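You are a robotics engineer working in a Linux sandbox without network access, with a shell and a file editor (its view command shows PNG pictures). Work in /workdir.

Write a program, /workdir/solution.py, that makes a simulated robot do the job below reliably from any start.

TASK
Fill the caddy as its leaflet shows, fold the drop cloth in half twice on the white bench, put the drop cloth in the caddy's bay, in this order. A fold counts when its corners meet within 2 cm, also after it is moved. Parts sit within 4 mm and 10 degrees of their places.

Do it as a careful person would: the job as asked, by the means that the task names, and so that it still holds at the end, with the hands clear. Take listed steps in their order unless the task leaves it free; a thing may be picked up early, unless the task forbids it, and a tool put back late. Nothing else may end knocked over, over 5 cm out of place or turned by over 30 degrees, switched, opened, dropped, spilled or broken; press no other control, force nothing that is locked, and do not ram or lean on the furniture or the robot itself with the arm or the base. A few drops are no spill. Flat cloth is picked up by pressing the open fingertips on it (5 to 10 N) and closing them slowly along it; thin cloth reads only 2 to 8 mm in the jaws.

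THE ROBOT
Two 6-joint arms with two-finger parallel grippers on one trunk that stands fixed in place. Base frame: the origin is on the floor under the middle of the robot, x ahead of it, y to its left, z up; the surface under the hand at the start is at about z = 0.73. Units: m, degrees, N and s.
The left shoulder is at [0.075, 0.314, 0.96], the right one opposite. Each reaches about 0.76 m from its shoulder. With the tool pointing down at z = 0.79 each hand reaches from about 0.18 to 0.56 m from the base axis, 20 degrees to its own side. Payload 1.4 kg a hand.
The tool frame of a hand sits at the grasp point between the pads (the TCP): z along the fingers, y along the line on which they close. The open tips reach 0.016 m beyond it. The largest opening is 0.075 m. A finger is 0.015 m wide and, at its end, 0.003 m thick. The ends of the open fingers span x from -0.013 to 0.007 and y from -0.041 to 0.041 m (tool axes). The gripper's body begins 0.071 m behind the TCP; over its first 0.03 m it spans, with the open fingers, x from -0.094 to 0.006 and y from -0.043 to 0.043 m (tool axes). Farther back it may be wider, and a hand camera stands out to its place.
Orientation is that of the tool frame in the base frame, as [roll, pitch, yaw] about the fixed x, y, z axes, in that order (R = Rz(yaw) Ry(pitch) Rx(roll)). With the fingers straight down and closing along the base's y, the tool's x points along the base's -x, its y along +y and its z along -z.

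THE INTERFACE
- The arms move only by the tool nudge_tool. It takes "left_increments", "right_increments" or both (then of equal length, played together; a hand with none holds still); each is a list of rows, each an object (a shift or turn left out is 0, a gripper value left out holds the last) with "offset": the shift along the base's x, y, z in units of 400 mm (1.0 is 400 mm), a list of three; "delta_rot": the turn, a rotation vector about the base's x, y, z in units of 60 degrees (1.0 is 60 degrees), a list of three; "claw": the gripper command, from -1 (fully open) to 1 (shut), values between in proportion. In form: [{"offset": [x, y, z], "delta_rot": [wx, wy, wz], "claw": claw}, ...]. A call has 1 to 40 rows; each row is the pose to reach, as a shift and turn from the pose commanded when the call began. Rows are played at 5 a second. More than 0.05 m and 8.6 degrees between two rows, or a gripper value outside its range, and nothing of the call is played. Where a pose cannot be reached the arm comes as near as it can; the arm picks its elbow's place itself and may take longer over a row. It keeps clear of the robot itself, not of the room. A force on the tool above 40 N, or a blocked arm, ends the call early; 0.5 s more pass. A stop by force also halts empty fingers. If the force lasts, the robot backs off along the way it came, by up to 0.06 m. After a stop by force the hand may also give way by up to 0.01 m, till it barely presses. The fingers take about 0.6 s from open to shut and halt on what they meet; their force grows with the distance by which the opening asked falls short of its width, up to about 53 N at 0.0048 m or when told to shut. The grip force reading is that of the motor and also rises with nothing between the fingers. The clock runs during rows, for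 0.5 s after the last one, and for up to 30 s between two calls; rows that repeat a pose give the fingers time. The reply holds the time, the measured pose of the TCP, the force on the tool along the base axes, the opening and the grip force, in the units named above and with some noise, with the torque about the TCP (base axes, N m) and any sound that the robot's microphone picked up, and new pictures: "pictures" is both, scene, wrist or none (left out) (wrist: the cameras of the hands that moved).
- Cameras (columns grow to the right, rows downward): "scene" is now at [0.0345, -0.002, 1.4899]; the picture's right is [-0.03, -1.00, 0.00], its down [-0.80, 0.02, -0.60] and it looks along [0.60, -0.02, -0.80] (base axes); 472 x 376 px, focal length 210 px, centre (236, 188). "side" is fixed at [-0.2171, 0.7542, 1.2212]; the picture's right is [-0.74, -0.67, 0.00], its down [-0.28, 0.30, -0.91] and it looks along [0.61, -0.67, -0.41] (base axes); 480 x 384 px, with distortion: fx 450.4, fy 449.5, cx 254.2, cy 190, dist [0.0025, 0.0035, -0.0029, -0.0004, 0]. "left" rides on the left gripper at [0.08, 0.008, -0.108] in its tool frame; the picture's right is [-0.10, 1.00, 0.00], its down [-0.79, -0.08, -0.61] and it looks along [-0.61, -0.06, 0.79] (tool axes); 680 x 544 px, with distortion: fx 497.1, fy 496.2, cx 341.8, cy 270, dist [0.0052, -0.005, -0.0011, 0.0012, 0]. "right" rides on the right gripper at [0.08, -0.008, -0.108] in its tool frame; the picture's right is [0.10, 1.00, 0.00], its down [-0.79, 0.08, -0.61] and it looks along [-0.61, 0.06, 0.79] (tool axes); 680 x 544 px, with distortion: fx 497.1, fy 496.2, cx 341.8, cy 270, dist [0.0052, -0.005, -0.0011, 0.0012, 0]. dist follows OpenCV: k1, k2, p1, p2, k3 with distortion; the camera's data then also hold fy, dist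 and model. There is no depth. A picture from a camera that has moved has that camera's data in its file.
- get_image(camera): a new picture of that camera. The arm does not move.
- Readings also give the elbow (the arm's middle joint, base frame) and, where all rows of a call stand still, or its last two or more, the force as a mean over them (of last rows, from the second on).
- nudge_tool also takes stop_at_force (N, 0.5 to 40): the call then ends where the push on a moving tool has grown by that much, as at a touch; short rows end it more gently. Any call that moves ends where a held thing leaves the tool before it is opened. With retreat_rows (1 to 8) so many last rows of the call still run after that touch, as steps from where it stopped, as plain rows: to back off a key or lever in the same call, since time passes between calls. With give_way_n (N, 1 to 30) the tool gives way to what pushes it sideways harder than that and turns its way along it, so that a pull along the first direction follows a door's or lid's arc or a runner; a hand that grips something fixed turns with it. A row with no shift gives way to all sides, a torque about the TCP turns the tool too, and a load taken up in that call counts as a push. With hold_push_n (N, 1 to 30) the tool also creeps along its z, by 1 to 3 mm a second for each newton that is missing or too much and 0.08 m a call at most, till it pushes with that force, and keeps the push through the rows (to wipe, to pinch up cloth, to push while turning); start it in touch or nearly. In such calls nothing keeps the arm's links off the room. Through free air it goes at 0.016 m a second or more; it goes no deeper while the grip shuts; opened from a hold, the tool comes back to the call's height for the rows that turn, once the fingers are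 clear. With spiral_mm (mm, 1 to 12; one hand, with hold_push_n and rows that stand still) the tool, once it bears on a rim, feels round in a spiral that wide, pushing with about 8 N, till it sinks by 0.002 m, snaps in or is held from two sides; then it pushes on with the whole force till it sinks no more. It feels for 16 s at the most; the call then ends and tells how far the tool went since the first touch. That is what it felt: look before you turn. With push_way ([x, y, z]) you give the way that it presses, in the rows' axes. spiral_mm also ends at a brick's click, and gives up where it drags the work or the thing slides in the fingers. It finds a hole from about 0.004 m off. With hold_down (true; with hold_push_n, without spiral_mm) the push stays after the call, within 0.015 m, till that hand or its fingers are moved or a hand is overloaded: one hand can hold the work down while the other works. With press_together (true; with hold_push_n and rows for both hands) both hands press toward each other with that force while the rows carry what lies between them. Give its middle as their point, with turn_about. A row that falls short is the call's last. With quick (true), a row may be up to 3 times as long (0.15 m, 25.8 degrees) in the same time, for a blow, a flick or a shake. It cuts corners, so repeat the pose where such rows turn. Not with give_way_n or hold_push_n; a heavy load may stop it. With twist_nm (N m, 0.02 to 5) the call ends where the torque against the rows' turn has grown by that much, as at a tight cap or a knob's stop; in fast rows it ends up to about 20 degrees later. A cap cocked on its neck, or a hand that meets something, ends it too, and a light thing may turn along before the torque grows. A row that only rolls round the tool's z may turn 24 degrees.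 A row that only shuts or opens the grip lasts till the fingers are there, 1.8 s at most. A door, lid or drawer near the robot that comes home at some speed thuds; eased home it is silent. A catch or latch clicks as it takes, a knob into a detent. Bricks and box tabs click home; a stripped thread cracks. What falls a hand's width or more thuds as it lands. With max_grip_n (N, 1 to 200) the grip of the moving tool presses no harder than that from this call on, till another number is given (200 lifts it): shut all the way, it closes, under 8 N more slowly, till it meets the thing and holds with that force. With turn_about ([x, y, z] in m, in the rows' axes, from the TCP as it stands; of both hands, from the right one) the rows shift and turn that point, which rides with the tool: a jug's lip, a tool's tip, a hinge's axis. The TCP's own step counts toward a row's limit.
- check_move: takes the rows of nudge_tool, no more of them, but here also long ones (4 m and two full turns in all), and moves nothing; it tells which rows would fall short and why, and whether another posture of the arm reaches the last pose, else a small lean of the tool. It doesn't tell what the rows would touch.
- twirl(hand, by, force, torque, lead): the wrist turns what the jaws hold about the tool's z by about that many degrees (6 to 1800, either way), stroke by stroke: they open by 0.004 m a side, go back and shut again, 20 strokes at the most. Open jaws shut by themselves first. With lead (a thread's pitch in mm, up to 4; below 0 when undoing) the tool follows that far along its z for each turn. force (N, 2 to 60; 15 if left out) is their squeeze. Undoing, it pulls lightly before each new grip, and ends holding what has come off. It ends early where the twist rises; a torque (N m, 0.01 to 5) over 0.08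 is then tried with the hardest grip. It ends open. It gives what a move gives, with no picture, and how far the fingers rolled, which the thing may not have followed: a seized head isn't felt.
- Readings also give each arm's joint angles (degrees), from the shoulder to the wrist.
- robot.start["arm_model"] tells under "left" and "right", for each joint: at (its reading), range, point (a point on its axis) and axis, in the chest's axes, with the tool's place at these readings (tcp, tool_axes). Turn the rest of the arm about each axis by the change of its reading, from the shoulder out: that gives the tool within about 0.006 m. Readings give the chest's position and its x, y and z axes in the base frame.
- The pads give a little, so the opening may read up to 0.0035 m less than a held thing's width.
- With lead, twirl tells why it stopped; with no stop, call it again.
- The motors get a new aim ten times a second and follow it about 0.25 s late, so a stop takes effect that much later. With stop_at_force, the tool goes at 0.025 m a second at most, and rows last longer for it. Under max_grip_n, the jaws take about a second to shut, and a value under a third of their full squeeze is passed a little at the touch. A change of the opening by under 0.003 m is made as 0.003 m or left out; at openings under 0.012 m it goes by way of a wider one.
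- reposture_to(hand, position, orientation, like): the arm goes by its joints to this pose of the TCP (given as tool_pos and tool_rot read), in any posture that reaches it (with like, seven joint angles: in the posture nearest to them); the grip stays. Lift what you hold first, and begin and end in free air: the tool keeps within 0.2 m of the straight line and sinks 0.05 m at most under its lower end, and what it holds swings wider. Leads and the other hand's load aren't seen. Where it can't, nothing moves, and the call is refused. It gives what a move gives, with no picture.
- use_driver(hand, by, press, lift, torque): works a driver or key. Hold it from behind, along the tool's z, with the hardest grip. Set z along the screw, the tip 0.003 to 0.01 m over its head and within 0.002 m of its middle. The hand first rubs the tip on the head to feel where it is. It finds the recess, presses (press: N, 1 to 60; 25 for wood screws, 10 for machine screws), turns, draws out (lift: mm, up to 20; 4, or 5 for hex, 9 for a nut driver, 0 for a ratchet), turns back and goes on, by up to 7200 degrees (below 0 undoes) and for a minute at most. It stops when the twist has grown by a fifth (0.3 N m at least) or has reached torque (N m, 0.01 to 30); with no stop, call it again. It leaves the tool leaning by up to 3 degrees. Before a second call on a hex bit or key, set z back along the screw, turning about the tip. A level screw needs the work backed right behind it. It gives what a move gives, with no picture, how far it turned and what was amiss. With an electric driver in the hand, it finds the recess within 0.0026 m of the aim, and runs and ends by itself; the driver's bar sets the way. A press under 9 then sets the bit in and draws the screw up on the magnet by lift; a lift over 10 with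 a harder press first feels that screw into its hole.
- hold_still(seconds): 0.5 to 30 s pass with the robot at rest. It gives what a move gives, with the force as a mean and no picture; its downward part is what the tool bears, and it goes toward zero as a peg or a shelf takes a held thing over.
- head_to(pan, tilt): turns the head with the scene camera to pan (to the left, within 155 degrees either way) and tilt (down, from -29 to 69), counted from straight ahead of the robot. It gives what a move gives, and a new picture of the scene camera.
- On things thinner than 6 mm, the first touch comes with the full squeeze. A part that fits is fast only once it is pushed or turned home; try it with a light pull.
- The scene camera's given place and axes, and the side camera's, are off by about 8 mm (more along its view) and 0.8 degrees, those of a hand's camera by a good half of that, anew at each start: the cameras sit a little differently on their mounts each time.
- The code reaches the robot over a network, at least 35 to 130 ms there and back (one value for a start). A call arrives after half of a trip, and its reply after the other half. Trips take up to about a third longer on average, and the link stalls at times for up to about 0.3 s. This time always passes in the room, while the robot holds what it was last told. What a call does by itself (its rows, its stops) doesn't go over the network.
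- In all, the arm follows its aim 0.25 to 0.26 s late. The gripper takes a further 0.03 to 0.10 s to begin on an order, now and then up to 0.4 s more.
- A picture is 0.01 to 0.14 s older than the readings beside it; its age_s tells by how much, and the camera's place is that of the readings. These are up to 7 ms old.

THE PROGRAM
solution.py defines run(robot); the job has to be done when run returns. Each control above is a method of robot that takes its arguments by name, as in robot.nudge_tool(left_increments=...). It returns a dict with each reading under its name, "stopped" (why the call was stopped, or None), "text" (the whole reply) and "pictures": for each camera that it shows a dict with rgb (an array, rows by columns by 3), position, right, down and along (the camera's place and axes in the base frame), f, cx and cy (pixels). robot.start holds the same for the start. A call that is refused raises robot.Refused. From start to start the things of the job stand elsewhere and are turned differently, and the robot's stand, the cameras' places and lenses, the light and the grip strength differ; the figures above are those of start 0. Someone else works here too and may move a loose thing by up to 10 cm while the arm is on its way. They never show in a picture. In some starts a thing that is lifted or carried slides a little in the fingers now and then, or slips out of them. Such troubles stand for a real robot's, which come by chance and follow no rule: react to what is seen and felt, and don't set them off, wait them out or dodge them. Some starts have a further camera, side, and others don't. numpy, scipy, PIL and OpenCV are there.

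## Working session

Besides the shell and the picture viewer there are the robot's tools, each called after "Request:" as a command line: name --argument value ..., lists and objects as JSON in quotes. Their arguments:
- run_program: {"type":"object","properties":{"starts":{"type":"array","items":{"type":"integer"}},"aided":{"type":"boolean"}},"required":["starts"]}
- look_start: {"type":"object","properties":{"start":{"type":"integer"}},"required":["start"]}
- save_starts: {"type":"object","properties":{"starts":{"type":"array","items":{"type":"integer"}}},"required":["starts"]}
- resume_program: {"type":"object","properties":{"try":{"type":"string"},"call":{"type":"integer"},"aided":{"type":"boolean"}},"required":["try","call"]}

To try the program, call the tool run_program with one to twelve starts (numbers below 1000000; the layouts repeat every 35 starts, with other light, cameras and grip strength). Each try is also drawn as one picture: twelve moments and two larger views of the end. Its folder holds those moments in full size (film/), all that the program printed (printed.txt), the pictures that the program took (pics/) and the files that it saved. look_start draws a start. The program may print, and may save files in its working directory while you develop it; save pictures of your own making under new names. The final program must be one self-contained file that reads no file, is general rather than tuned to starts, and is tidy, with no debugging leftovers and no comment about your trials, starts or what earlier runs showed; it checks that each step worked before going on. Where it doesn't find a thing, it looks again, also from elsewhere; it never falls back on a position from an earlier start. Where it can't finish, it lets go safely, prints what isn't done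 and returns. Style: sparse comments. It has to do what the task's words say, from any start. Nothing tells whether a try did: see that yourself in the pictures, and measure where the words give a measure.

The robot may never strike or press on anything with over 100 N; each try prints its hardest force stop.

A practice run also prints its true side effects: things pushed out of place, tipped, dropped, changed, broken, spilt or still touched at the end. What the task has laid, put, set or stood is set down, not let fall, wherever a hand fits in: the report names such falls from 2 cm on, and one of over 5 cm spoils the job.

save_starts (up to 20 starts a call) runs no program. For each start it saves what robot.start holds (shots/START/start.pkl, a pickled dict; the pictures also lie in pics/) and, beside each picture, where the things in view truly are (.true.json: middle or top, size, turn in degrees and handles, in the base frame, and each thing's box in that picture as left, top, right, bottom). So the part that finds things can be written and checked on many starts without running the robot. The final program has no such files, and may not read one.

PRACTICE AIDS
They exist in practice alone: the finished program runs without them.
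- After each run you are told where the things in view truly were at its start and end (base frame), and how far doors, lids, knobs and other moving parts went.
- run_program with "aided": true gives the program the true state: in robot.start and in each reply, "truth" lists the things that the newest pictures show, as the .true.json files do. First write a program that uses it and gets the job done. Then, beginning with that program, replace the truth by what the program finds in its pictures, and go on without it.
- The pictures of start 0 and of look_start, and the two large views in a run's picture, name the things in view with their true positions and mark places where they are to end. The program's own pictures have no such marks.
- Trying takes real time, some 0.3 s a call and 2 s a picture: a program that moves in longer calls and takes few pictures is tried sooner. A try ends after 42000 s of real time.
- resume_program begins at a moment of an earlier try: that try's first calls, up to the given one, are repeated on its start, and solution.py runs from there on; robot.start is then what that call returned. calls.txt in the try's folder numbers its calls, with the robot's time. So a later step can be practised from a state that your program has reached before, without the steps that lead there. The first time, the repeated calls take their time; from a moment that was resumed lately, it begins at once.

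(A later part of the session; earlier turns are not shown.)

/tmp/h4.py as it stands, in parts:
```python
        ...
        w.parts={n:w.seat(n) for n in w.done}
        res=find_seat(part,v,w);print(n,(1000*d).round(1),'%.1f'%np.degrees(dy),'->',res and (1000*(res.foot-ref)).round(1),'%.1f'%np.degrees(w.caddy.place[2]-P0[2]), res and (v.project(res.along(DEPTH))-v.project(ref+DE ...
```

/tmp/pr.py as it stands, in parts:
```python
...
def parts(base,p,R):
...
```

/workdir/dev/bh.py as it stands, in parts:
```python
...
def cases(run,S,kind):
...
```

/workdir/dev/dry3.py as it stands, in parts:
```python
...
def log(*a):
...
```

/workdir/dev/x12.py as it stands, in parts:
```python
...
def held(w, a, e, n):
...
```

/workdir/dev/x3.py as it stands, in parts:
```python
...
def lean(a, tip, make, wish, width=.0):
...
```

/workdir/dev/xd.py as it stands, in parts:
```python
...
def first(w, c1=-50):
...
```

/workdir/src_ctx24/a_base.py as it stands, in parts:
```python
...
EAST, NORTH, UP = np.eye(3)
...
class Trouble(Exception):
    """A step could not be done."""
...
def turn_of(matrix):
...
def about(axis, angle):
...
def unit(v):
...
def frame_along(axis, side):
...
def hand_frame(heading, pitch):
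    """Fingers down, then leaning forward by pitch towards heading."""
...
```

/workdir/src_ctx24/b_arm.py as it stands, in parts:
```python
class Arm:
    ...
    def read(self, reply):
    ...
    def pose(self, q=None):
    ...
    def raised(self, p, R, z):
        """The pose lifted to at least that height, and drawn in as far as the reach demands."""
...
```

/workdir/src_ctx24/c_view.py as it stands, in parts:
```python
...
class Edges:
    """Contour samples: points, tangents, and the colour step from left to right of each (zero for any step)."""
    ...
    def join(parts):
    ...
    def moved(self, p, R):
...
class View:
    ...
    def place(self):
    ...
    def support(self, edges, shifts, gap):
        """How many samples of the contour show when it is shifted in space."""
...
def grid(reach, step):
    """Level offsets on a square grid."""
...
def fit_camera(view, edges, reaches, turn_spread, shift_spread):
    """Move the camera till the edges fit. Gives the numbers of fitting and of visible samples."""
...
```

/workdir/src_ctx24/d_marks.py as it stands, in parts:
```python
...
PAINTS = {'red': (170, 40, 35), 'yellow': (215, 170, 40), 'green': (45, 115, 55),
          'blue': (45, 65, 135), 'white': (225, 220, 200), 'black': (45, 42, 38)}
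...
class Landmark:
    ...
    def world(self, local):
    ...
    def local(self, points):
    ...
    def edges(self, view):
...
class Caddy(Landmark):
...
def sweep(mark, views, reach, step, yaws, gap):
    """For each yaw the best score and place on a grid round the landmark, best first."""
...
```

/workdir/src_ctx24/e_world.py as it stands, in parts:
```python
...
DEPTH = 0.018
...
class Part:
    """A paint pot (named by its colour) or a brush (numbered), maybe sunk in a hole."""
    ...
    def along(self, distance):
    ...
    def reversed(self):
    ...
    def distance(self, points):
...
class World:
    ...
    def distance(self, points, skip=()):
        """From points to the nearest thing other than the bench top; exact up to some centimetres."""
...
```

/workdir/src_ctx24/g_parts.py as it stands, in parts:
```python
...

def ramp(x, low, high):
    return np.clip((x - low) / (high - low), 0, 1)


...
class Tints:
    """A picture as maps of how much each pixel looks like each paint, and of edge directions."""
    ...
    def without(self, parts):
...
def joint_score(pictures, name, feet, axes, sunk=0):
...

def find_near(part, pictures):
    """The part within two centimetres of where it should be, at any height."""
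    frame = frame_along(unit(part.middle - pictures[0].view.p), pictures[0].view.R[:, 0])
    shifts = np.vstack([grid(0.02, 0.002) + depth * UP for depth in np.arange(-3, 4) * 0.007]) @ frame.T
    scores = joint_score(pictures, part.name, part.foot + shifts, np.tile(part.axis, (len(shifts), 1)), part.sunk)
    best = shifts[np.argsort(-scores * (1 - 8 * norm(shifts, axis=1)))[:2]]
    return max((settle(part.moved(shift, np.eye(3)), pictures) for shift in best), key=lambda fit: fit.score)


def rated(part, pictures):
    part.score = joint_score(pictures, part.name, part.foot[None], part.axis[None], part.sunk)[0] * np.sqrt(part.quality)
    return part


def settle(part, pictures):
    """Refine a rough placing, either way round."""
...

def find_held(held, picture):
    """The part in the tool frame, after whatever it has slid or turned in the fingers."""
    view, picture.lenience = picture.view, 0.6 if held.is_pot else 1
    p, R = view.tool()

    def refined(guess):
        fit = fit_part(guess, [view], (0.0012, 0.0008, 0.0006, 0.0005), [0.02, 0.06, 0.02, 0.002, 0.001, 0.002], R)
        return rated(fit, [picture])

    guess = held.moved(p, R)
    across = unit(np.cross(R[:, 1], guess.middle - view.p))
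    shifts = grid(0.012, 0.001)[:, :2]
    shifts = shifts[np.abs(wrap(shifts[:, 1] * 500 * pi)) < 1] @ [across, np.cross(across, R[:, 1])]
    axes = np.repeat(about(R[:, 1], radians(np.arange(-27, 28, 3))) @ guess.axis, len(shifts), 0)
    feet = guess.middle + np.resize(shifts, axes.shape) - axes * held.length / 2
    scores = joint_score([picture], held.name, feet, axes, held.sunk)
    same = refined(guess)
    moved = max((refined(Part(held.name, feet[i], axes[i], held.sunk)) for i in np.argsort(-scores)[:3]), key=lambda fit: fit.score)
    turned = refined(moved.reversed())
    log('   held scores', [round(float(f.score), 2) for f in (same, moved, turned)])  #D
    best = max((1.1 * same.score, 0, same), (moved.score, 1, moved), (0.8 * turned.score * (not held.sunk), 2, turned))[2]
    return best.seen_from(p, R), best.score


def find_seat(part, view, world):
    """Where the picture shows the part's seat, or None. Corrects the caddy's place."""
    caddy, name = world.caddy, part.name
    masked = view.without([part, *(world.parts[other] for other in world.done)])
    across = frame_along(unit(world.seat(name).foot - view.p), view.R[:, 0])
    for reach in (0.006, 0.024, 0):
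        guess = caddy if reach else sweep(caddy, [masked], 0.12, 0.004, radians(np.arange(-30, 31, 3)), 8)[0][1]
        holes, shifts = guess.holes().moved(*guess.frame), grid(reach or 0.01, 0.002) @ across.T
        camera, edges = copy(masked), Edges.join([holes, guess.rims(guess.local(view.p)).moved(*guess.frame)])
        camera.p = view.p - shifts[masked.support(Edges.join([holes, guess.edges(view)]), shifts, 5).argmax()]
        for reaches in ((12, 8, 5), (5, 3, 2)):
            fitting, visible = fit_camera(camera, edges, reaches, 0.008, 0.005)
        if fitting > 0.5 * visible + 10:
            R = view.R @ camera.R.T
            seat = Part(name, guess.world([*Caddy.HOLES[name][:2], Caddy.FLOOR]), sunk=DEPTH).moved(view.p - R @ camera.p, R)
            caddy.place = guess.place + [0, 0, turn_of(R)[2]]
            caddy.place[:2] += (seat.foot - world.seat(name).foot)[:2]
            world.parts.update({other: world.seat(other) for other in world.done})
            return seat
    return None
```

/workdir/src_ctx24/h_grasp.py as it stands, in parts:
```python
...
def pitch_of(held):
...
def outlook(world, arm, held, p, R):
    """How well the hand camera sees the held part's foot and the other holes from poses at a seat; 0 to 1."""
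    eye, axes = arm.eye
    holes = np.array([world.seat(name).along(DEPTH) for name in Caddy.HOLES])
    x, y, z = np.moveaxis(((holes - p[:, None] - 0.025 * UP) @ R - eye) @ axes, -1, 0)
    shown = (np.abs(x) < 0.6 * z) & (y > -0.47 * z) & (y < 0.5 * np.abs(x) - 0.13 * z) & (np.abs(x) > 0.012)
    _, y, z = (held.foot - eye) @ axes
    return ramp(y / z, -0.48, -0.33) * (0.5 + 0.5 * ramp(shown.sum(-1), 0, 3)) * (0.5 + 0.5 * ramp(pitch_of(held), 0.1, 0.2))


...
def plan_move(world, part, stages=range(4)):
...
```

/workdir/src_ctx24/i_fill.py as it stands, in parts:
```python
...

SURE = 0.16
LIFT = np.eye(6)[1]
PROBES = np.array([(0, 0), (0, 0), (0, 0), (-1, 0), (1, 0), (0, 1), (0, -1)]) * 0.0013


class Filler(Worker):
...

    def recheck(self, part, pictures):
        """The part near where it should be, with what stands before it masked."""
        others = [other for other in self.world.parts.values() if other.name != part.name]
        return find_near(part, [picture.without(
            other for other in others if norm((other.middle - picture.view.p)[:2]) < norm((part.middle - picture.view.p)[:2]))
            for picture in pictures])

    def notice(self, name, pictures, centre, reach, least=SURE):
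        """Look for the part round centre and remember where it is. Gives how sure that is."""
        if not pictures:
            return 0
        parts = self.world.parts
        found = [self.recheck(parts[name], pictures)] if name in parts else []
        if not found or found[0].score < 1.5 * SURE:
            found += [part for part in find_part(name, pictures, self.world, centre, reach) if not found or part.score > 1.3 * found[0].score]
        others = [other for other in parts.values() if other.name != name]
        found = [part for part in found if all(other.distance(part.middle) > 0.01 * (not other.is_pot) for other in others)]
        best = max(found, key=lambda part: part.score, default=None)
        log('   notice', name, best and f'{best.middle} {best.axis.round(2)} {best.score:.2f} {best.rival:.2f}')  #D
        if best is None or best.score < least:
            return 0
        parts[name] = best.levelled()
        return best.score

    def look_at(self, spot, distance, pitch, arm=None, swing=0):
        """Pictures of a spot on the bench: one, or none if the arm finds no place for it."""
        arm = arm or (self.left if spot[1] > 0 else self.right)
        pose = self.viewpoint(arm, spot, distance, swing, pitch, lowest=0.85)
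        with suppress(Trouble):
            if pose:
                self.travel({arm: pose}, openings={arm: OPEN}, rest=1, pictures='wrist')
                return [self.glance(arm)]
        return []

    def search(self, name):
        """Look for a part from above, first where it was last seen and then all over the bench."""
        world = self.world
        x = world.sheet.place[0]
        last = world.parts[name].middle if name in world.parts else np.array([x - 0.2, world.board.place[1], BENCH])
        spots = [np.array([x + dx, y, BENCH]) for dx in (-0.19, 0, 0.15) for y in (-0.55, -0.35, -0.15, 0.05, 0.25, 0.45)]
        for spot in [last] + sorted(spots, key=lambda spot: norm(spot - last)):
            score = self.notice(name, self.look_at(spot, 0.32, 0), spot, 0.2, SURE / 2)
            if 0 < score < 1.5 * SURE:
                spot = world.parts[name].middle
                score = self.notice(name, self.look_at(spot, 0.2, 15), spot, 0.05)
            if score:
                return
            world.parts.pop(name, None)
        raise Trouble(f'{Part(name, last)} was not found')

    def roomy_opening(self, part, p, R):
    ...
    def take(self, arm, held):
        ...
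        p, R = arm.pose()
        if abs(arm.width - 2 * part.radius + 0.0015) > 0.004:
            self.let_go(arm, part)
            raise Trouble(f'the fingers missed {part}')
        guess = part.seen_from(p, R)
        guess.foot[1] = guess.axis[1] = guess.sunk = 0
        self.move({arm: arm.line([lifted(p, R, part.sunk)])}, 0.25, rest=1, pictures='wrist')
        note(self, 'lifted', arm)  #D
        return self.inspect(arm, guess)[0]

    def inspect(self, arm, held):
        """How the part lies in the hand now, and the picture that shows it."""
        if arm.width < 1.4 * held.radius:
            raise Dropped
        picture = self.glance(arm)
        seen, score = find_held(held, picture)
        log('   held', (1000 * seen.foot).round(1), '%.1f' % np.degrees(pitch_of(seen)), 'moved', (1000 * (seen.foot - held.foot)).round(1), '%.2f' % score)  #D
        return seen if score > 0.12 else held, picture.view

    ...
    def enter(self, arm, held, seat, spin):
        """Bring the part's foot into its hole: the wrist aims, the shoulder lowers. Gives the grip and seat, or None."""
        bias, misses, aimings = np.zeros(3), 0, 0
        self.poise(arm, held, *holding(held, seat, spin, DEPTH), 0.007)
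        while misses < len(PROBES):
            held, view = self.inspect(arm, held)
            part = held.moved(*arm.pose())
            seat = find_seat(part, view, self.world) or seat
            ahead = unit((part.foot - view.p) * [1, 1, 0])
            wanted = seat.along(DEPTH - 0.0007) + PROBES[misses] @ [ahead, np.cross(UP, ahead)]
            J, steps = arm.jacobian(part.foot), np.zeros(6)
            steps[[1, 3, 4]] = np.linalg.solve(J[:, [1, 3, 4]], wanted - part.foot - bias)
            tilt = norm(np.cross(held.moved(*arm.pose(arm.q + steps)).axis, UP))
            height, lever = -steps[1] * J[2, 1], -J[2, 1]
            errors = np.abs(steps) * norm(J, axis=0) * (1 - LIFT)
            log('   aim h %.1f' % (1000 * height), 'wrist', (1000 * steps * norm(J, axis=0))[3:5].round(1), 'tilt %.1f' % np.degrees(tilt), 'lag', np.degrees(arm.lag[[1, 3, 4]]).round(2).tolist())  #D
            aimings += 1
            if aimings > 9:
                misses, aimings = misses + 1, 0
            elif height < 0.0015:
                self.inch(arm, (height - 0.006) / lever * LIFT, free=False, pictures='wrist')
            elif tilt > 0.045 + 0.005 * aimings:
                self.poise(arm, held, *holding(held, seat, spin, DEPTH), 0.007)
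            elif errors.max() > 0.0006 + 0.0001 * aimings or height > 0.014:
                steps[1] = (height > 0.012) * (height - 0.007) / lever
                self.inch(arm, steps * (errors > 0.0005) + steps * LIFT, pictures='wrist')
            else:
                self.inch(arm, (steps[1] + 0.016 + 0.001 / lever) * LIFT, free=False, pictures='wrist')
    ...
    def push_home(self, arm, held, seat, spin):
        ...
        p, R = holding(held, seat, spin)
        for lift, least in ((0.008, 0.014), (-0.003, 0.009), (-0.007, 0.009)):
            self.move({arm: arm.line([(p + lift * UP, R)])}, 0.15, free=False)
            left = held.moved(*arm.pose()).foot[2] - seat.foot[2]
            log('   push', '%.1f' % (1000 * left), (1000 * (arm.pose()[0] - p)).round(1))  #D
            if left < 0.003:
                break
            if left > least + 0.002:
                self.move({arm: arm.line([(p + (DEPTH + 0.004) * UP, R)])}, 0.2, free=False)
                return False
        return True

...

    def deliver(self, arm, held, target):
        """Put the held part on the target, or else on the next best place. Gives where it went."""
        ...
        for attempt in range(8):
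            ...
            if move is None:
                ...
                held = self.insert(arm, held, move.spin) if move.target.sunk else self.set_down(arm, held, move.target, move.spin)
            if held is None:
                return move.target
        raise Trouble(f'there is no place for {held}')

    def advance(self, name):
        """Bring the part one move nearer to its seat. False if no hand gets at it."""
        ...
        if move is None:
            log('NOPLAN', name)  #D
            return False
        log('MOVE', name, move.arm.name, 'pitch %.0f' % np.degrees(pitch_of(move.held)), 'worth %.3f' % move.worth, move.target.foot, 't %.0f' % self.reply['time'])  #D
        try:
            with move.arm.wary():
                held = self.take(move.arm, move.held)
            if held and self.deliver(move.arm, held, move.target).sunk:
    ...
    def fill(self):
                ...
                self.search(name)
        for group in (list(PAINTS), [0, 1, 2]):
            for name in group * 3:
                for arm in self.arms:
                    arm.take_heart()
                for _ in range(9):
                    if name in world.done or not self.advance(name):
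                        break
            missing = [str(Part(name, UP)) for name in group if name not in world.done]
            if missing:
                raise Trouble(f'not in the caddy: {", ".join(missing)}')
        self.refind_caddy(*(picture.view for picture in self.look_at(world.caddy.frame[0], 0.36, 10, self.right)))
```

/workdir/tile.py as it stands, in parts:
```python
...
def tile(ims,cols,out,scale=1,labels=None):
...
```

```bash
cd /workdir && cp -r src src_ctx26 && python - <<'EOF'
import re
p='src/g_parts.py';s=open(p).read()
old=s[s.index("def find_seat(part, view, world):"):]
new='''def fit_caddy(caddy, view, hole, reach):
    """The camera moved till the caddy fits the picture, and by how many samples that is better than chance."""
    across = frame_along(unit(hole - view.p), view.R[:, 0])
    holes, shifts = caddy.holes().moved(*caddy.frame), grid(reach, 0.002) @ across.T
    outline, rims = Edges.join([holes, caddy.edges(view)]), Edges.join([holes, caddy.rims(caddy.local(view.p)).moved(*caddy.frame)])
    view.support(outline, shifts[:1], 5)
    fits = []
    for depth, swing in ((0, 0), (1, 0), (-1, 0), (0, 1), (0, -1)):
        camera, R = copy(view), about(UP, 0.03 * swing)
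        camera.p, camera.R = hole + R @ (view.p - hole + 0.005 * depth * across[:, 2]), R @ view.R
        camera.p = camera.p - shifts[camera.support(outline, shifts, 5).argmax()]
        for reaches in ((12, 8, 5), (5, 3, 2)):
            fitting, visible = fit_camera(camera, rims, reaches, 0.008, 0.005)
        fits.append((fitting - 0.5 * visible - 3 * abs(depth + swing), camera))
    fit_caddy.all = [f[0] for f in fits]  #D
    return max(fits, key=lambda fit: fit[0])


def find_seat(part, view, world):
    """Where the picture shows the part's seat, or None. Corrects the caddy's place."""
    caddy, name = world.caddy, part.name
    masked = view.without([part, *(world.parts[other] for other in world.done)])
    for reach in (0.006, 0.024, 0):
        guess = caddy if reach else sweep(caddy, [masked], 0.12, 0.004, radians(np.arange(-30, 31, 3)), 8)[0][1]
        seat = Part(name, guess.world([*Caddy.HOLES[name][:2], Caddy.FLOOR]), sunk=DEPTH)
        excess, camera = fit_caddy(guess, masked, seat.along(DEPTH), reach or 0.01)
        if excess > 10:
            R = view.R @ camera.R.T
            seat = seat.moved(view.p - R @ camera.p, R)
            caddy.place = guess.place + [0, 0, turn_of(R)[2]]
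            caddy.place[:2] += (seat.foot - world.seat(name).foot)[:2]
            world.parts.update({other: world.seat(other) for other in world.done})
            return seat
    return None
'''
s=s.replace(old,new).replace("    view.support(outline, shifts[:1], 5)\n","")
open(p,'w').write(s)
EOF
sed -i 's/\.round())$/.round(),fit_caddy.all)/' /tmp/h4.py; time OMP_NUM_THREADS=1 python /tmp/h4.py | sed 's/np.float64//g'
```

```text
243 [-1.8 -3.7] 0.8 -> [ 0.3  1.5 -2. ] 0.1 [ 4. -3.] [(26.0), (6.0), (84.0), (22.5), (-65.0)]
243 [2.5 3.3] -2.9 -> [ 0.2  1.4 -1.9] 0.1 [ 4. -3.] [(79.5), (17.5), (75.5), (8.0), (76.0)]
243 [1.8 0.3] 0.6 -> [ 0.   1.4 -1.7] 0.1 [ 4. -3.] [(102.0), (99.0), (99.0), (6.0), (96.0)]
243 [ 2.5 -4. ] 2.6 -> [ 0.3  1.5 -2. ] 0.1 [ 4. -3.] [(95.0), (-67.5), (93.0), (90.5), (-99.5)]
243 [-3.7  1.8] 2.1 -> [ 0.3  1.5 -2. ] 0.0 [ 4. -3.] [(57.5), (54.0), (53.5), (-9.0), (-46.0)]
243 [2.9 0.3] -1.9 -> [ 0.2  1.5 -1.9] 0.1 [ 4. -3.] [(13.0), (10.0), (12.5), (-66.0), (74.0)]
243 [-0.6 -3.8] -1.2 -> [ 0.4  1.5 -2. ] 0.1 [ 4. -3.] [(33.5), (25.5), (16.0), (-24.0), (66.0)]
243 [1.4 1.2] -2.3 -> [-3.8 -1.5  2. ] -0.4 [-1. -4.] [(11.0), (8.5), (7.5), (-78.0), (21.0)]
243 [-0.9  4. ] 0.7 -> [ 0.2  1.4 -1.9] 0.0 [ 4. -3.] [(82.5), (81.5), (79.5), (-1.5), (82.5)]
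243 [1.5 1.2] 2.9 -> [ 0.2  1.4 -1.8] 0.1 [ 4. -3.] [(81.5), (82.5), (81.5), (75.5), (-107.0)]
243 [-0.9 -2.9] 1.1 -> [ 0.2  1.4 -1.9] 0.1 [ 4. -3.] [(103.5), (12.5), (100.5), (18.0), (-54.0)]
243 [ 0.2 -1.5] 1.3 -> [ 0.1  1.5 -1.8] 0.1 [ 4. -4.] [(102.5), (101.0), (99.0), (21.5), (98.5)]
243 [3.1 3.5] -0.1 -> [ 0.1  1.4 -1.7] 0.1 [ 4. -3.] [(102.0), (100.0), (99.0), (5.5), (101.0)]
243 [ 0.6 -1.4] -0.9 -> [ 0.2  1.5 -1.9] 0.1 [ 4. -4.] [(26.5), (22.5), (83.0), (1.0), (84.5)]
244 [-1.3 -0.9] 0.6 -> [-0.4  1.  -2. ] -0.1 [ 4. -6.] [(92.5), (10.0), (89.5), (19.5), (88.5)]
244 [-2.2  1. ] 2.3 -> [-0.3  1.  -2.1] -0.1 [ 4. -6.] [(75.0), (-11.5), (73.0), (73.5), (-51.0)]
244 [2.7 2.3] -2.5 -> [-0.5  1.  -2. ] -0.1 [ 4. -6.] [(0.5), (6.0), (2.0), (-75.5), (74.5)]
244 [ 3.  -3.5] -1.6 -> [-0.5  1.1 -2.1] 0.0 [ 4. -6.] [(1.5), (0.5), (-2.5), (-62.5), (59.0)]
244 [-2.8 -0.4] -1.0 -> [-0.5  1.  -2. ] -0.1 [ 4. -6.] [(7.5), (-10.0), (84.0), (-1.0), (82.0)]
244 [-2.2 -3.6] 1.8 -> [-0.3  1.  -2.2] -0.1 [ 4. -6.] [(87.0), (-26.0), (85.0), (-1.0), (-13.5)]
244 [-2.4 -3.3] -0.6 -> [-0.5  1.1 -2.1] 0.0 [ 4. -6.] [(-1.5), (-5.0), (3.5), (4.0), (75.5)]
244 [-1.6  1.4] 0.5 -> [-0.5  1.  -2. ] -0.1 [ 4. -6.] [(91.5), (-2.0), (87.5), (9.5), (87.5)]
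244 [ 3.5 -1.1] -1.8 -> [-0.5  1.1 -2. ] -0.0 [ 4. -6.] [(8.0), (7.0), (3.5), (-14.0), (63.0)]
244 [1.  3.4] -2.4 -> [-0.4  1.  -2. ] -0.1 [ 4. -6.] [(7.0), (6.0), (1.5), (-85.0), (78.5)]
244 [ 3.6 -0. ] -0.4 -> [-0.5  1.  -2. ] -0.1 [ 4. -6.] [(81.0), (-18.5), (77.0), (4.0), (73.0)]
244 [1. 4.] -0.4 -> [-0.6  1.  -1.9] -0.1 [ 4. -6.] [(95.0), (1.5), (92.0), (1.0), (93.0)]
244 [-0.3  2.1] 2.7 -> [-0.2  1.  -2.1] -0.1 [ 4. -6.] [(69.0), (-18.0), (67.5), (70.0), (-80.5)]
244 [0.2 2.3] -0.0 -> [-0.5  1.  -1.9] -0.1 [ 4. -6.] [(97.5), (-19.0), (94.5), (5.0), (94.5)]
real	0m7.200s
user	0m5.861s
sys	0m0.309s
```

```bash
cd /workdir && python - <<'EOF'
p='src/g_parts.py';s=open(p).read()
old=s[s.index("    fits = []\n    for depth, swing"):s.index("def find_seat(part, view, world):")]
new='''    best = -np.inf, view
    for depth, swing in ((0, 0), (0, 1), (0, -1), (1, 0), (-1, 0), (0, 1), (0, -1), (0, 0)):
        camera, R = copy(best[1]), about(UP, 0.03 * swing)
        camera.p, camera.R = hole + R @ (camera.p - hole + 0.005 * depth * across[:, 2]), R @ camera.R
        camera.p = camera.p - shifts[camera.support(outline, shifts, 5).argmax()]
        for reaches in ((12, 8, 5), (5, 3, 2)):
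            fitting, visible = fit_camera(camera, rims, reaches, 0.008, 0.005)
        if fitting - 0.5 * visible > best[0] + 4:
            best = fitting - 0.5 * visible, camera
    fit_caddy.all = best[0]  #D
    return best


'''
s=s.replace(old,new)
open(p,'w').write(s)
EOF
time OMP_NUM_THREADS=1 python /tmp/h4.py | sed 's/np.float64//g' | cut -d'>' -f2 | tr -s ' ' | tr '\n' ';'
cat > /tmp/h5.py <<'EOF'
__name__='x'
exec(open('/workdir/dev/bh.py').read())
for S in map(int,sys.argv[1:]):
    line=''
    for d,a,w,v in cases('035',S,'seat'):
        if S==14 and d['n']>178 or S==16 and d['n']>172 or S==18 and d['n']>56: continue
        old=d['result'] and Part(*d['result']);res=find_seat(Part(*d['part']),v,w)
        line+=' %d:%s(%d)'%(d['n'],'%.1f'%(1000*norm(res.foot-old.foot)) if res and old else (bool(old),bool(res)),fit_caddy.all)
    print(S,line)
EOF
OMP_NUM_THREADS=1 python /tmp/h5.py 14 16 0 18;  cat /tmp/c1.txt /tmp/c2.txt
```

```text
 [ 0.3 1.5 -2. ] 0.1 [ 5. -3.] 87.5; [ 0.2 1.4 -1.9] 0.1 [ 4. -3.] 78.5; [ 0. 1.4 -1.7] 0.1 [ 4. -3.] 102.0; [ 0.3 1.5 -2. ] 0.1 [ 4. -3.] 95.0; [ 0.3 1.5 -2. ] 0.0 [ 4. -3.] 57.5; [ 0.1 1.4 -1.9] 0.1 [ 4. -4.] 73.5; [ 0.3 1.5 -2. ] 0.1 [ 4. -3.] 70.0; [ 0.2 1.4 -1.9] 0.1 [ 4. -3.] 82.0; [ 0.2 1.4 -1.9] 0.0 [ 4. -3.] 82.5; [ 0.2 1.4 -1.8] 0.1 [ 4. -3.] 81.5; [ 0.2 1.4 -1.9] 0.1 [ 4. -3.] 103.5; [ 0.1 1.5 -1.8] 0.1 [ 4. -4.] 102.5; [ 0.1 1.4 -1.7] 0.1 [ 4. -3.] 102.0; [ 0.2 1.5 -1.9] 0.1 [ 4. -3.] 85.5; [-0.4 1. -2. ] -0.1 [ 4. -6.] 92.5; [-0.3 1. -2.1] -0.1 [ 4. -6.] 75.0; [-0.5 1. -2. ] -0.1 [ 4. -6.] 76.0; [-0.5 1.1 -2.1] -0.0 [ 4. -6.] 60.0; [-0.5 1. -2. ] -0.1 [ 4. -6.] 85.0; [-0.3 1. -2.2] -0.1 [ 4. -6.] 87.0; [-0.5 1.1 -2.1] 0.0 [ 4. -6.] 75.5; [-0.5 1. -2. ] -0.1 [ 4. -6.] 91.5; [-0.6 1.1 -2. ] -0.0 [ 4. -6.] 64.5; [-0.4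 1. -2. ] -0.1 [ 4. -6.] 84.5; [-0.5 1. -2. ] -0.1 [ 4. -6.] 81.0; [-0.6 1. -1.9] -0.1 [ 4. -6.] 95.0; [-0.2 1. -2.2] -0.1 [ 4. -6.] 75.0; [-0.5 1. -1.9] -0.1 [ 4. -6.] 97.5;14  22:0.0(89) 23:0.0(117) 24:0.0(108) 25:0.0(106) 26:0.0(131) 31:0.0(174) 48:0.0(86) 49:0.0(41) 50:0.2(52) 51:0.0(51) 56:0.0(75) 74:0.1(95) 75:0.1(82) 76:0.1(82) 77:0.0(72) 78:0.1(86) 79:0.0(71) 84:0.0(146) 105:0.1(60) 106:0.0(58) 107:0.0(61) 108:0.0(60) 109:0.0(63) 110:0.0(61) 115:0.0(113) 132:0.0(48) 133:0.0(105) 134:0.0(102) 135:0.0(100) 136:0.0(108) 137:0.0(100) 138:0.0(96) 139:0.0(102) 140:0.0(96) 145:0.0(153) 164:0.0(92) 165:0.0(82) 166:0.0(79) 167:0.0(93) 168:0.0(89) 169:0.0(91) 174:0.0(136)
16  35:0.0(100) 36:0.3(69) 37:0.3(69) 38:0.0(42) 39:0.5(60) 40:0.5(57) 41:0.0(46) 42:0.5(53) 43:0.5(58) 44:0.5(55) 49:0.0(81) 70:0.0(100) 71:0.0(67) 72:0.0(64) 73:0.0(59) 78:0.0(62) 96:0.0(78) 97:0.0(63) 98:0.0(55) 103:1.3(49) 121:0.0(62) 122:0.1(46) 123:0.0(45) 124:0.0(45) 125:0.0(33) 130:0.9(28) 147:0.0(48) 148:0.0(30) 149:0.0(31) 150:0.0(24) 155:0.1(21) 161:0.0(31) 162:0.0(40) 163:0.0(42) 164:0.0(36) 169:0.0(52)
0  36:0.0(64) 37:0.0(64) 38:0.0(67) 43:0.0(88) 61:0.0(82) 62:0.8(86) 63:0.0(67) 64:0.0(68) 69:0.0(130) 86:0.0(107) 87:0.0(92) 88:0.0(95) 93:0.0(160) 111:0.0(46) 112:0.6(43) 113:0.1(46) 114:0.0(33) 115:0.0(42) 120:0.0(58) 141:0.0(54) 142:0.0(65) 143:0.0(59) 148:0.0(91)
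18  22:0.0(66) 23:0.0(51) 24:0.0(54) 25:0.6(54) 26:0.0(32) 31:0.0(58) 51:0.0(80) 52:0.0(79) 53:0.0(62) 54:0.0(71) 55:0.0(70) 56:0.0(68)
18 Trouble('the yellow pot was not found')
18 120 132
14 EndOfLog('260 wanted nudge_tool')
14 96 260
0 Trouble('not in the caddy: the white pot')
0 51 148
16 EndOfLog('243 wanted nudge_tool')
16 88 243
real	0m12.242s
user	0m8.256s
sys	0m0.166s
```

```bash
cd /workdir && python - <<'EOF'
def sub(p,*pairs):
    s=open(p).read()
    for a,b in pairs:
        assert s.count(a)==1,(p,a,s.count(a))
        s=s.replace(a,b)
    open(p,'w').write(s)
s=open('src/g_parts.py').read()
old=s[s.index("def find_near(part, pictures):"):s.index("def rated(part, pictures):")]
sub('src/g_parts.py',(old,'''def find_near(part, pictures):
    """The part within two centimetres of where it should be, at any height; a brush may lean."""
    frame = frame_along(unit(part.middle - pictures[0].view.p), pictures[0].view.R[:, 0])
    shifts, fits = np.vstack([grid(0.02, 0.002) + depth * UP for depth in np.arange(-3, 4) * 0.007]) @ frame.T, []
    for R in about(frame[:, 2], [0] if part.is_pot else [0, -0.1, 0.1]):
        guess = part.moved(part.middle - R @ part.middle, R)
        scores = joint_score(pictures, part.name, guess.foot + shifts, np.tile(guess.axis, (len(shifts), 1)), part.sunk)
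        fits += [settle(guess.moved(shifts[i], np.eye(3)), pictures) for i in np.argsort(-scores * (1 - 8 * norm(shifts, axis=1)))[:2]]
        best = max(fits, key=lambda fit: fit.score)
        if best.score > 2 * SURE:
            break
    return best


'''),
("def ramp(x, low, high):","SURE = 0.16\n\n\ndef ramp(x, low, high):"),
('''def find_held(held, picture):
    """The part in the tool frame, after whatever it has slid or turned in the fingers."""''','''def find_held(held, picture, trust):
    """The part in the tool frame, after whatever it has slid or turned in the fingers; trust favours that it has not."""'''),
("(1.1 * same.score, 0, same)","(trust * same.score, 0, same)"))
sub('src/i_fill.py',("SURE = 0.16\n",""),
('''    def recheck(self, part, pictures):
        """The part near where it should be, with what stands before it masked."""
        others = [other for other in self.world.parts.values() if other.name != part.name]
        return find_near(part, [picture.without(
            other for other in others if norm((other.middle - picture.view.p)[:2]) < norm((part.middle - picture.view.p)[:2]))
            for picture in pictures])
''','''    def clear_of_others(self, picture, part):
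        """The picture with what stands before the part masked."""
        eye = picture.view.p
        return picture.without(other for other in self.world.parts.values()
                               if other.name != part.name and norm((other.middle - eye)[:2]) < norm((part.middle - eye)[:2]))

    def recheck(self, part, pictures):
        return find_near(part, [self.clear_of_others(picture, part) for picture in pictures])
'''),
('''        if not found or found[0].score < 1.5 * SURE:
''','''        if found and norm(found[0].middle - parts[name].middle) < 0.005:
            found[0].score *= 1.4
        if not found or found[0].score < 1.5 * SURE:
'''),
('''first where it was last seen and then all over the bench."""''','''first where it was last seen and then all over the bench, till it is clearly seen."""'''),
('''        for spot in [last] + sorted(spots''','''        best = 0, None
        for spot in [last] + sorted(spots'''),
('''            if score:
                return
            world.parts.pop(name, None)
        raise Trouble(f'{Part(name, last)} was not found')
''','''            if score >= 1.5 * SURE:
                return
            best = max(best, (score, world.parts.pop(name, None)), key=lambda option: option[0])
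        if not best[0]:
            raise Trouble(f'{Part(name, last)} was not found')
        world.parts[name] = best[1]
'''),
("        return self.inspect(arm, guess)[0]\n","        return self.inspect(arm, guess, 1.1)[0]\n"),
("    def inspect(self, arm, held):","    def inspect(self, arm, held, trust=1.4):"),
("        seen, score = find_held(held, picture)\n","        seen, score = find_held(held, self.clear_of_others(picture, held.moved(*arm.pose())), trust)\n"),
('''        bias, misses, aimings = np.zeros(3), 0, 0
''','''        first, bias, misses, aimings = held, np.zeros(3), 0, 0
'''),
('''            part = held.moved(*arm.pose())
            seat = find_seat(part, view, self.world) or seat
            ahead''','''            if held.axis @ first.axis < 0.95 or norm(held.middle - first.middle) > 0.015:
                break
            part = held.moved(*arm.pose())
            seat = find_seat(part, view, self.world) or seat
            ahead'''),
("            elif tilt > 0.045 + 0.005 * aimings:","            elif tilt > 0.045 + 0.005 * aimings or errors.max() > 0.012:"),
('''        for lift, least in ((0.008, 0.014), (-0.003, 0.009), (-0.007, 0.009)):
''','''        for lift, most in ((0.008, 0.016), (-0.003, 0.011), (-0.007, 0.006)):
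'''),
('''            if left < 0.003:
                break
            if left > least + 0.002:
                self.move({arm: arm.line([(p + (DEPTH + 0.004) * UP, R)])}, 0.2, free=False)
                return False
''','''            if left > most or norm((arm.pose()[0] - p)[:2]) > 0.006:
                self.move({arm: arm.line([(p + (DEPTH + 0.004) * UP, R)])}, 0.2, free=False)
                return False
            if left < 0.003:
                break
'''),
('''            if held is None:
                return move.target
''','''            if held is None:
                return move.target
            self.rise(arm)
'''),
('''    def deliver(self, arm, held, target):''','''    def rise(self, arm):
        p, R = arm.pose()
        self.move({arm: arm.line([arm.raised(p, R, p[2] + 0.025)])}, 0.3, free=False)

    def deliver(self, arm, held, target):'''),
('''            log('NOPLAN', name)  #D
            return False
''','''            log('NOPLAN', name)  #D
            self.search(name)
            move = plan_move(world, world.parts[name])
        if move is None:
            return False
'''),
('''        for group in (list(PAINTS), [0, 1, 2]):
''','''        farthest_first = sorted(range(3), key=lambda i: -norm(world.seat(i).foot - self.right.base))
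        for group in (list(PAINTS), farthest_first):
'''),
('''                for _ in range(9):
                    if name in world.done or not self.advance(name):
                        break
''','''                try:
                    for _ in range(9):
                        if name in world.done or not self.advance(name):
                            break
                except Trouble:
                    log(traceback.format_exc())  #D
                    if min(arm.opening for arm in self.arms) == 0:
                        raise
'''))
sub('src/h_grasp.py',('''    _, y, z = (held.foot - eye) @ axes
    return ramp(y / z, -0.48, -0.33) * (0.5 + 0.5 * ramp(shown.sum(-1), 0, 3)) * (0.5 + 0.5 * ramp(pitch_of(held), 0.1, 0.2))
''','''    sight = np.linspace(eye, held.foot, 16) @ R.mT + p[:, None] + 0.025 * UP
    free = np.min([world.parts[name].distance(sight).min(-1) for name in world.done] + [np.ones(len(p))], 0)
    _, y, z = (held.foot - eye) @ axes
    return ramp(y / z, -0.48, -0.33) * ramp(shown.sum(-1), -3, 3).clip(0.5) * ramp(pitch_of(held), 0, 0.2).clip(0.5) * ramp(free, -0.01, 0.005)
'''))
EOF
sed -i 's/ramp(shown.sum(-1), -3, 3).clip(0.5)/ramp(shown.sum(-1), -3, 3)/' src/h_grasp.py; grep -n "def outlook" -A14 src/h_grasp.py; cat dev/dry3.py | head -60
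```

```text
89:def outlook(world, arm, held, p, R):
90-    """How well the hand camera sees the held part's foot and the other holes from poses at a seat; 0 to 1."""
91-    eye, axes = arm.eye
92-    holes = np.array([world.seat(name).along(DEPTH) for name in Caddy.HOLES])
93-    x, y, z = np.moveaxis(((holes - p[:, None] - 0.025 * UP) @ R - eye) @ axes, -1, 0)
94-    shown = (np.abs(x) < 0.6 * z) & (y > -0.47 * z) & (y < 0.5 * np.abs(x) - 0.13 * z) & (np.abs(x) > 0.012)
95-    sight = np.linspace(eye, held.foot, 16) @ R.mT + p[:, None] + 0.025 * UP
96-    free = np.min([world.parts[name].distance(sight).min(-1) for name in world.done] + [np.ones(len(p))], 0)
97-    _, y, z = (held.foot - eye) @ axes
98-    return ramp(y / z, -0.48, -0.33) * ramp(shown.sum(-1), -3, 3) * ramp(pitch_of(held), 0, 0.2).clip(0.5) * ramp(free, -0.01, 0.005)
99-
100-
101-def move_to(world, arm, ways, target):
102-    """The best way to put a part on the target, or None; ways holds grips and how good each is to take."""
103-    moves = []
# dry run of a fill driver with an ideal robot and blind vision: dry3.py driver start...
exec(open('/workdir/dev/lib.py').read());exec(open('/workdir/dev/fake.py').read());exec(open('/workdir/dev/rec.py').read());exec(open(f'/workdir/dev/{sys.argv[1]}.py').read())
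Arm.learn=lambda *a:None
def log(*a):
    if os.environ.get('V') or str(a[0])[:4] in ('MOVE','TRY','Trac','real','NOPL','TROU'):print(*a)
def note(*a):pass
Fake.floor=lambda *a:0
def pic(self,arm):
    v=copy(V0);v.arm=arm;v.q=arm.q;v.play=np.zeros(6);v.width=arm.width;v.place();return v
V0=saved(3)[1][0];Worker.picture=pic
def find_seat(h,v,W):return W.seat(h.name)
def find_held(held,p):return copy(held),1
Filler.notice=lambda *a:True
def recheck(self,part,pics):
    part=copy(part);part.score=.3;return part
Filler.recheck=recheck
Filler.glance=lambda self,arm:type('T',(),{'view':self.picture(arm)})
adv=Filler.advance;cur=[0]
def advance(self,n):
    cur[0]=n
    for a in self.arms:a.lag[:]=[0,1e-5]
    return adv(self,n)
Filler.advance=advance;g=Fake.nudge_tool
def nudge(self,**k):
    r=g(self,**k)
    for h in ('left','right'):
        if r[h+'_width']<.004:r[h+'_width']=.028 if cur[0] in PAINTS else .013
    return r
Fake.nudge_tool=nudge
for START in map(int,sys.argv[2:]):
    print('--',START);run(Fake(START))
```

```bash
cd /workdir && python - <<'EOF'
p='src/i_fill.py';s=open(p).read()
a='''        self.move({arm: arm.line([arm.raised(p, R, p[2] + 0.025)])}, 0.3, free=False)
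'''
assert a in s
s=s.replace(a,'''        with suppress(Trouble):
    '''+a)
open(p,'w').write(s)
EOF
sed -i 's/def find_held(held,p):/def find_held(held,p,t):/; s/^Filler.recheck=recheck/Filler.recheck=recheck;Filler.clear_of_others=lambda s,p,q:p/' dev/dry3.py
cat > /tmp/h6.py <<'EOF'
__name__='x'
exec(open('/workdir/dev/bh.py').read())
L=[]
def log(*a): L.append(a[1])
held=None;line=''
for d,a,w,v in cases('035',18,'held'):
    if d['n']<50 or d['n']>80: continue
    first=held is None;held=held or Part(*d['held'])
    held,sc=find_held(held,Tints(v,w),1.1 if first else 1.4)
    line+=f" {d['n']}:{(1000*held.foot[[0,2]]).round(1)}/{np.degrees(pitch_of(held)):.0f}{L[-1][:2]}"
print(line)
EOF
OMP_NUM_THREADS=1 python /tmp/h6.py;  cat /tmp/c1.txt /tmp/c2.txt
```

```text
 50:[22.7 40. ]/32[0.32, 0.24] 51:[22.7 39.9]/31[0.29, 0.28] 52:[22.8 39.9]/32[0.28, 0.32] 53:[22.9 39.7]/32[0.27, 0.26] 54:[22.9 39.7]/32[0.28, 0.27] 55:[22.9 39.7]/32[0.28, 0.32] 56:[22.9 39.8]/32[0.29, 0.32] 57:[22.8 39.8]/32[0.29, 0.3] 58:[22.7 40. ]/32[0.31, 0.34] 59:[22.8 39.8]/32[0.29, 0.31] 60:[22.8 39.9]/32[0.31, 0.33] 61:[22.8 39.9]/32[0.31, 0.3] 61:[22.8 39.9]/32[0.31, 0.3] 62:[22.8 39.9]/32[0.27, 0.31] 63:[22.8 39.8]/32[0.29, 0.31] 64:[22.8 39.8]/32[0.29, 0.28] 65:[22.7 39.9]/32[0.29, 0.32] 66:[22.8 39.9]/32[0.29, 0.32] 67:[22.8 39.9]/32[0.3, 0.26] 68:[22.8 39.8]/32[0.28, 0.27] 69:[22.9 39.8]/32[0.29, 0.3] 70:[22.8 39.8]/32[0.27, 0.28] 70:[22.8 39.8]/32[0.27, 0.29] 71:[22.7 39.9]/32[0.3, 0.29] 72:[22.7 39.9]/32[0.3, 0.28] 73:[22.8 39.9]/32[0.28, 0.31] 74:[22.7 40. ]/32[0.28, 0.29] 75:[22.7 39.9]/32[0.29, 0.32] 76:[22.7 39.9]/32[0.29, 0.29]
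18 Trouble('the yellow pot was not found')
18 120 132
14 EndOfLog('260 wanted nudge_tool')
14 96 260
0 Trouble('not in the caddy: the white pot')
0 51 148
6 EndOfLog('278 wanted nudge_tool')
6 93 278
16 EndOfLog('243 wanted nudge_tool')
16 88 243
```

```bash
cd /workdir && python - <<'EOF'
p='src/g_parts.py';s=open(p).read()
a=s[s.index("    same = refined(guess)"):s.index("    turned = refined(moved.reversed())")]
b='''    nearness = 1 / (1 + (norm(np.resize(shifts, axes.shape), axis=1) / 0.006) ** 2 + (1 - axes @ guess.axis) / 0.02)
    same = refined(guess)
    moved = max((refined(Part(held.name, feet[i], axes[i], held.sunk)) for i in {*np.argsort(-scores)[:3], np.argmax(scores * nearness)}),
                key=lambda fit: fit.score / (1 + (norm(fit.middle - guess.middle) / 0.018) ** 2))
'''
s=s.replace(a,b);open(p,'w').write(s)
EOF
cat > /tmp/h7.py <<'EOF'
__name__='x'
exec(open('/workdir/dev/bh.py').read())
L=[]
def log(*a): L.append(a[1])
rng=np.random.default_rng(0);line=''
for d,a,w,v in cases('035',18,'held'):
    if d['n']<50 or d['n']>66: continue
    good=Part('yellow',[.0228,0,.0399],hand_frame(0,radians(32)).T@UP);R=about(NORTH,rng.normal()*.04)
    g=good.moved(good.middle-R@good.middle+rng.normal(size=3)*[.002,0,.002],R)
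    held,sc=find_held(g,Tints(v,w),1.1)
    line+=f" {d['n']}:{(1000*(g.middle-good.middle)[[0,2]]).round().astype(int)}>{(1000*(held.middle-good.middle)[[0,2]]).round().astype(int)}/{np.degrees(pitch_of(held)):.0f}{L[-1][:2]}"
print(line)
EOF
OMP_NUM_THREADS=1 python /tmp/h7.py | tr -s ' '
```

```text
 50:[0 0]>[0 0]/32[0.32, 0.32] 51:[1 2]>[0 0]/31[0.08, 0.29] 52:[-3 0]>[0 0]/32[0.08, 0.28] 53:[ 0 -1]>[0 0]/32[0.27, 0.27] 54:[-1 2]>[0 0]/32[0.28, 0.28] 55:[3 1]>[0 0]/32[0.05, 0.28] 56:[ 0 -2]>[0 0]/32[0.18, 0.29] 57:[0 0]>[0 0]/32[0.29, 0.29] 58:[1 1]>[0 0]/32[0.19, 0.31] 59:[0 3]>[0 0]/32[0.17, 0.29] 60:[3 2]>[0 0]/32[0.05, 0.31] 61:[-1 4]>[-3 9]/39[0.28, 0.35] 61:[ 3 -2]>[0 0]/32[0.31, 0.27] 62:[1 1]>[0 0]/32[0.06, 0.27] 63:[ 1 -1]>[0 0]/32[0.29, 0.29] 64:[-2 -1]>[0 0]/32[0.08, 0.29] 65:[-1 3]>[0 0]/32[0.29, 0.29] 66:[-4 1]>[0 0]/32[0.03, 0.29]
```

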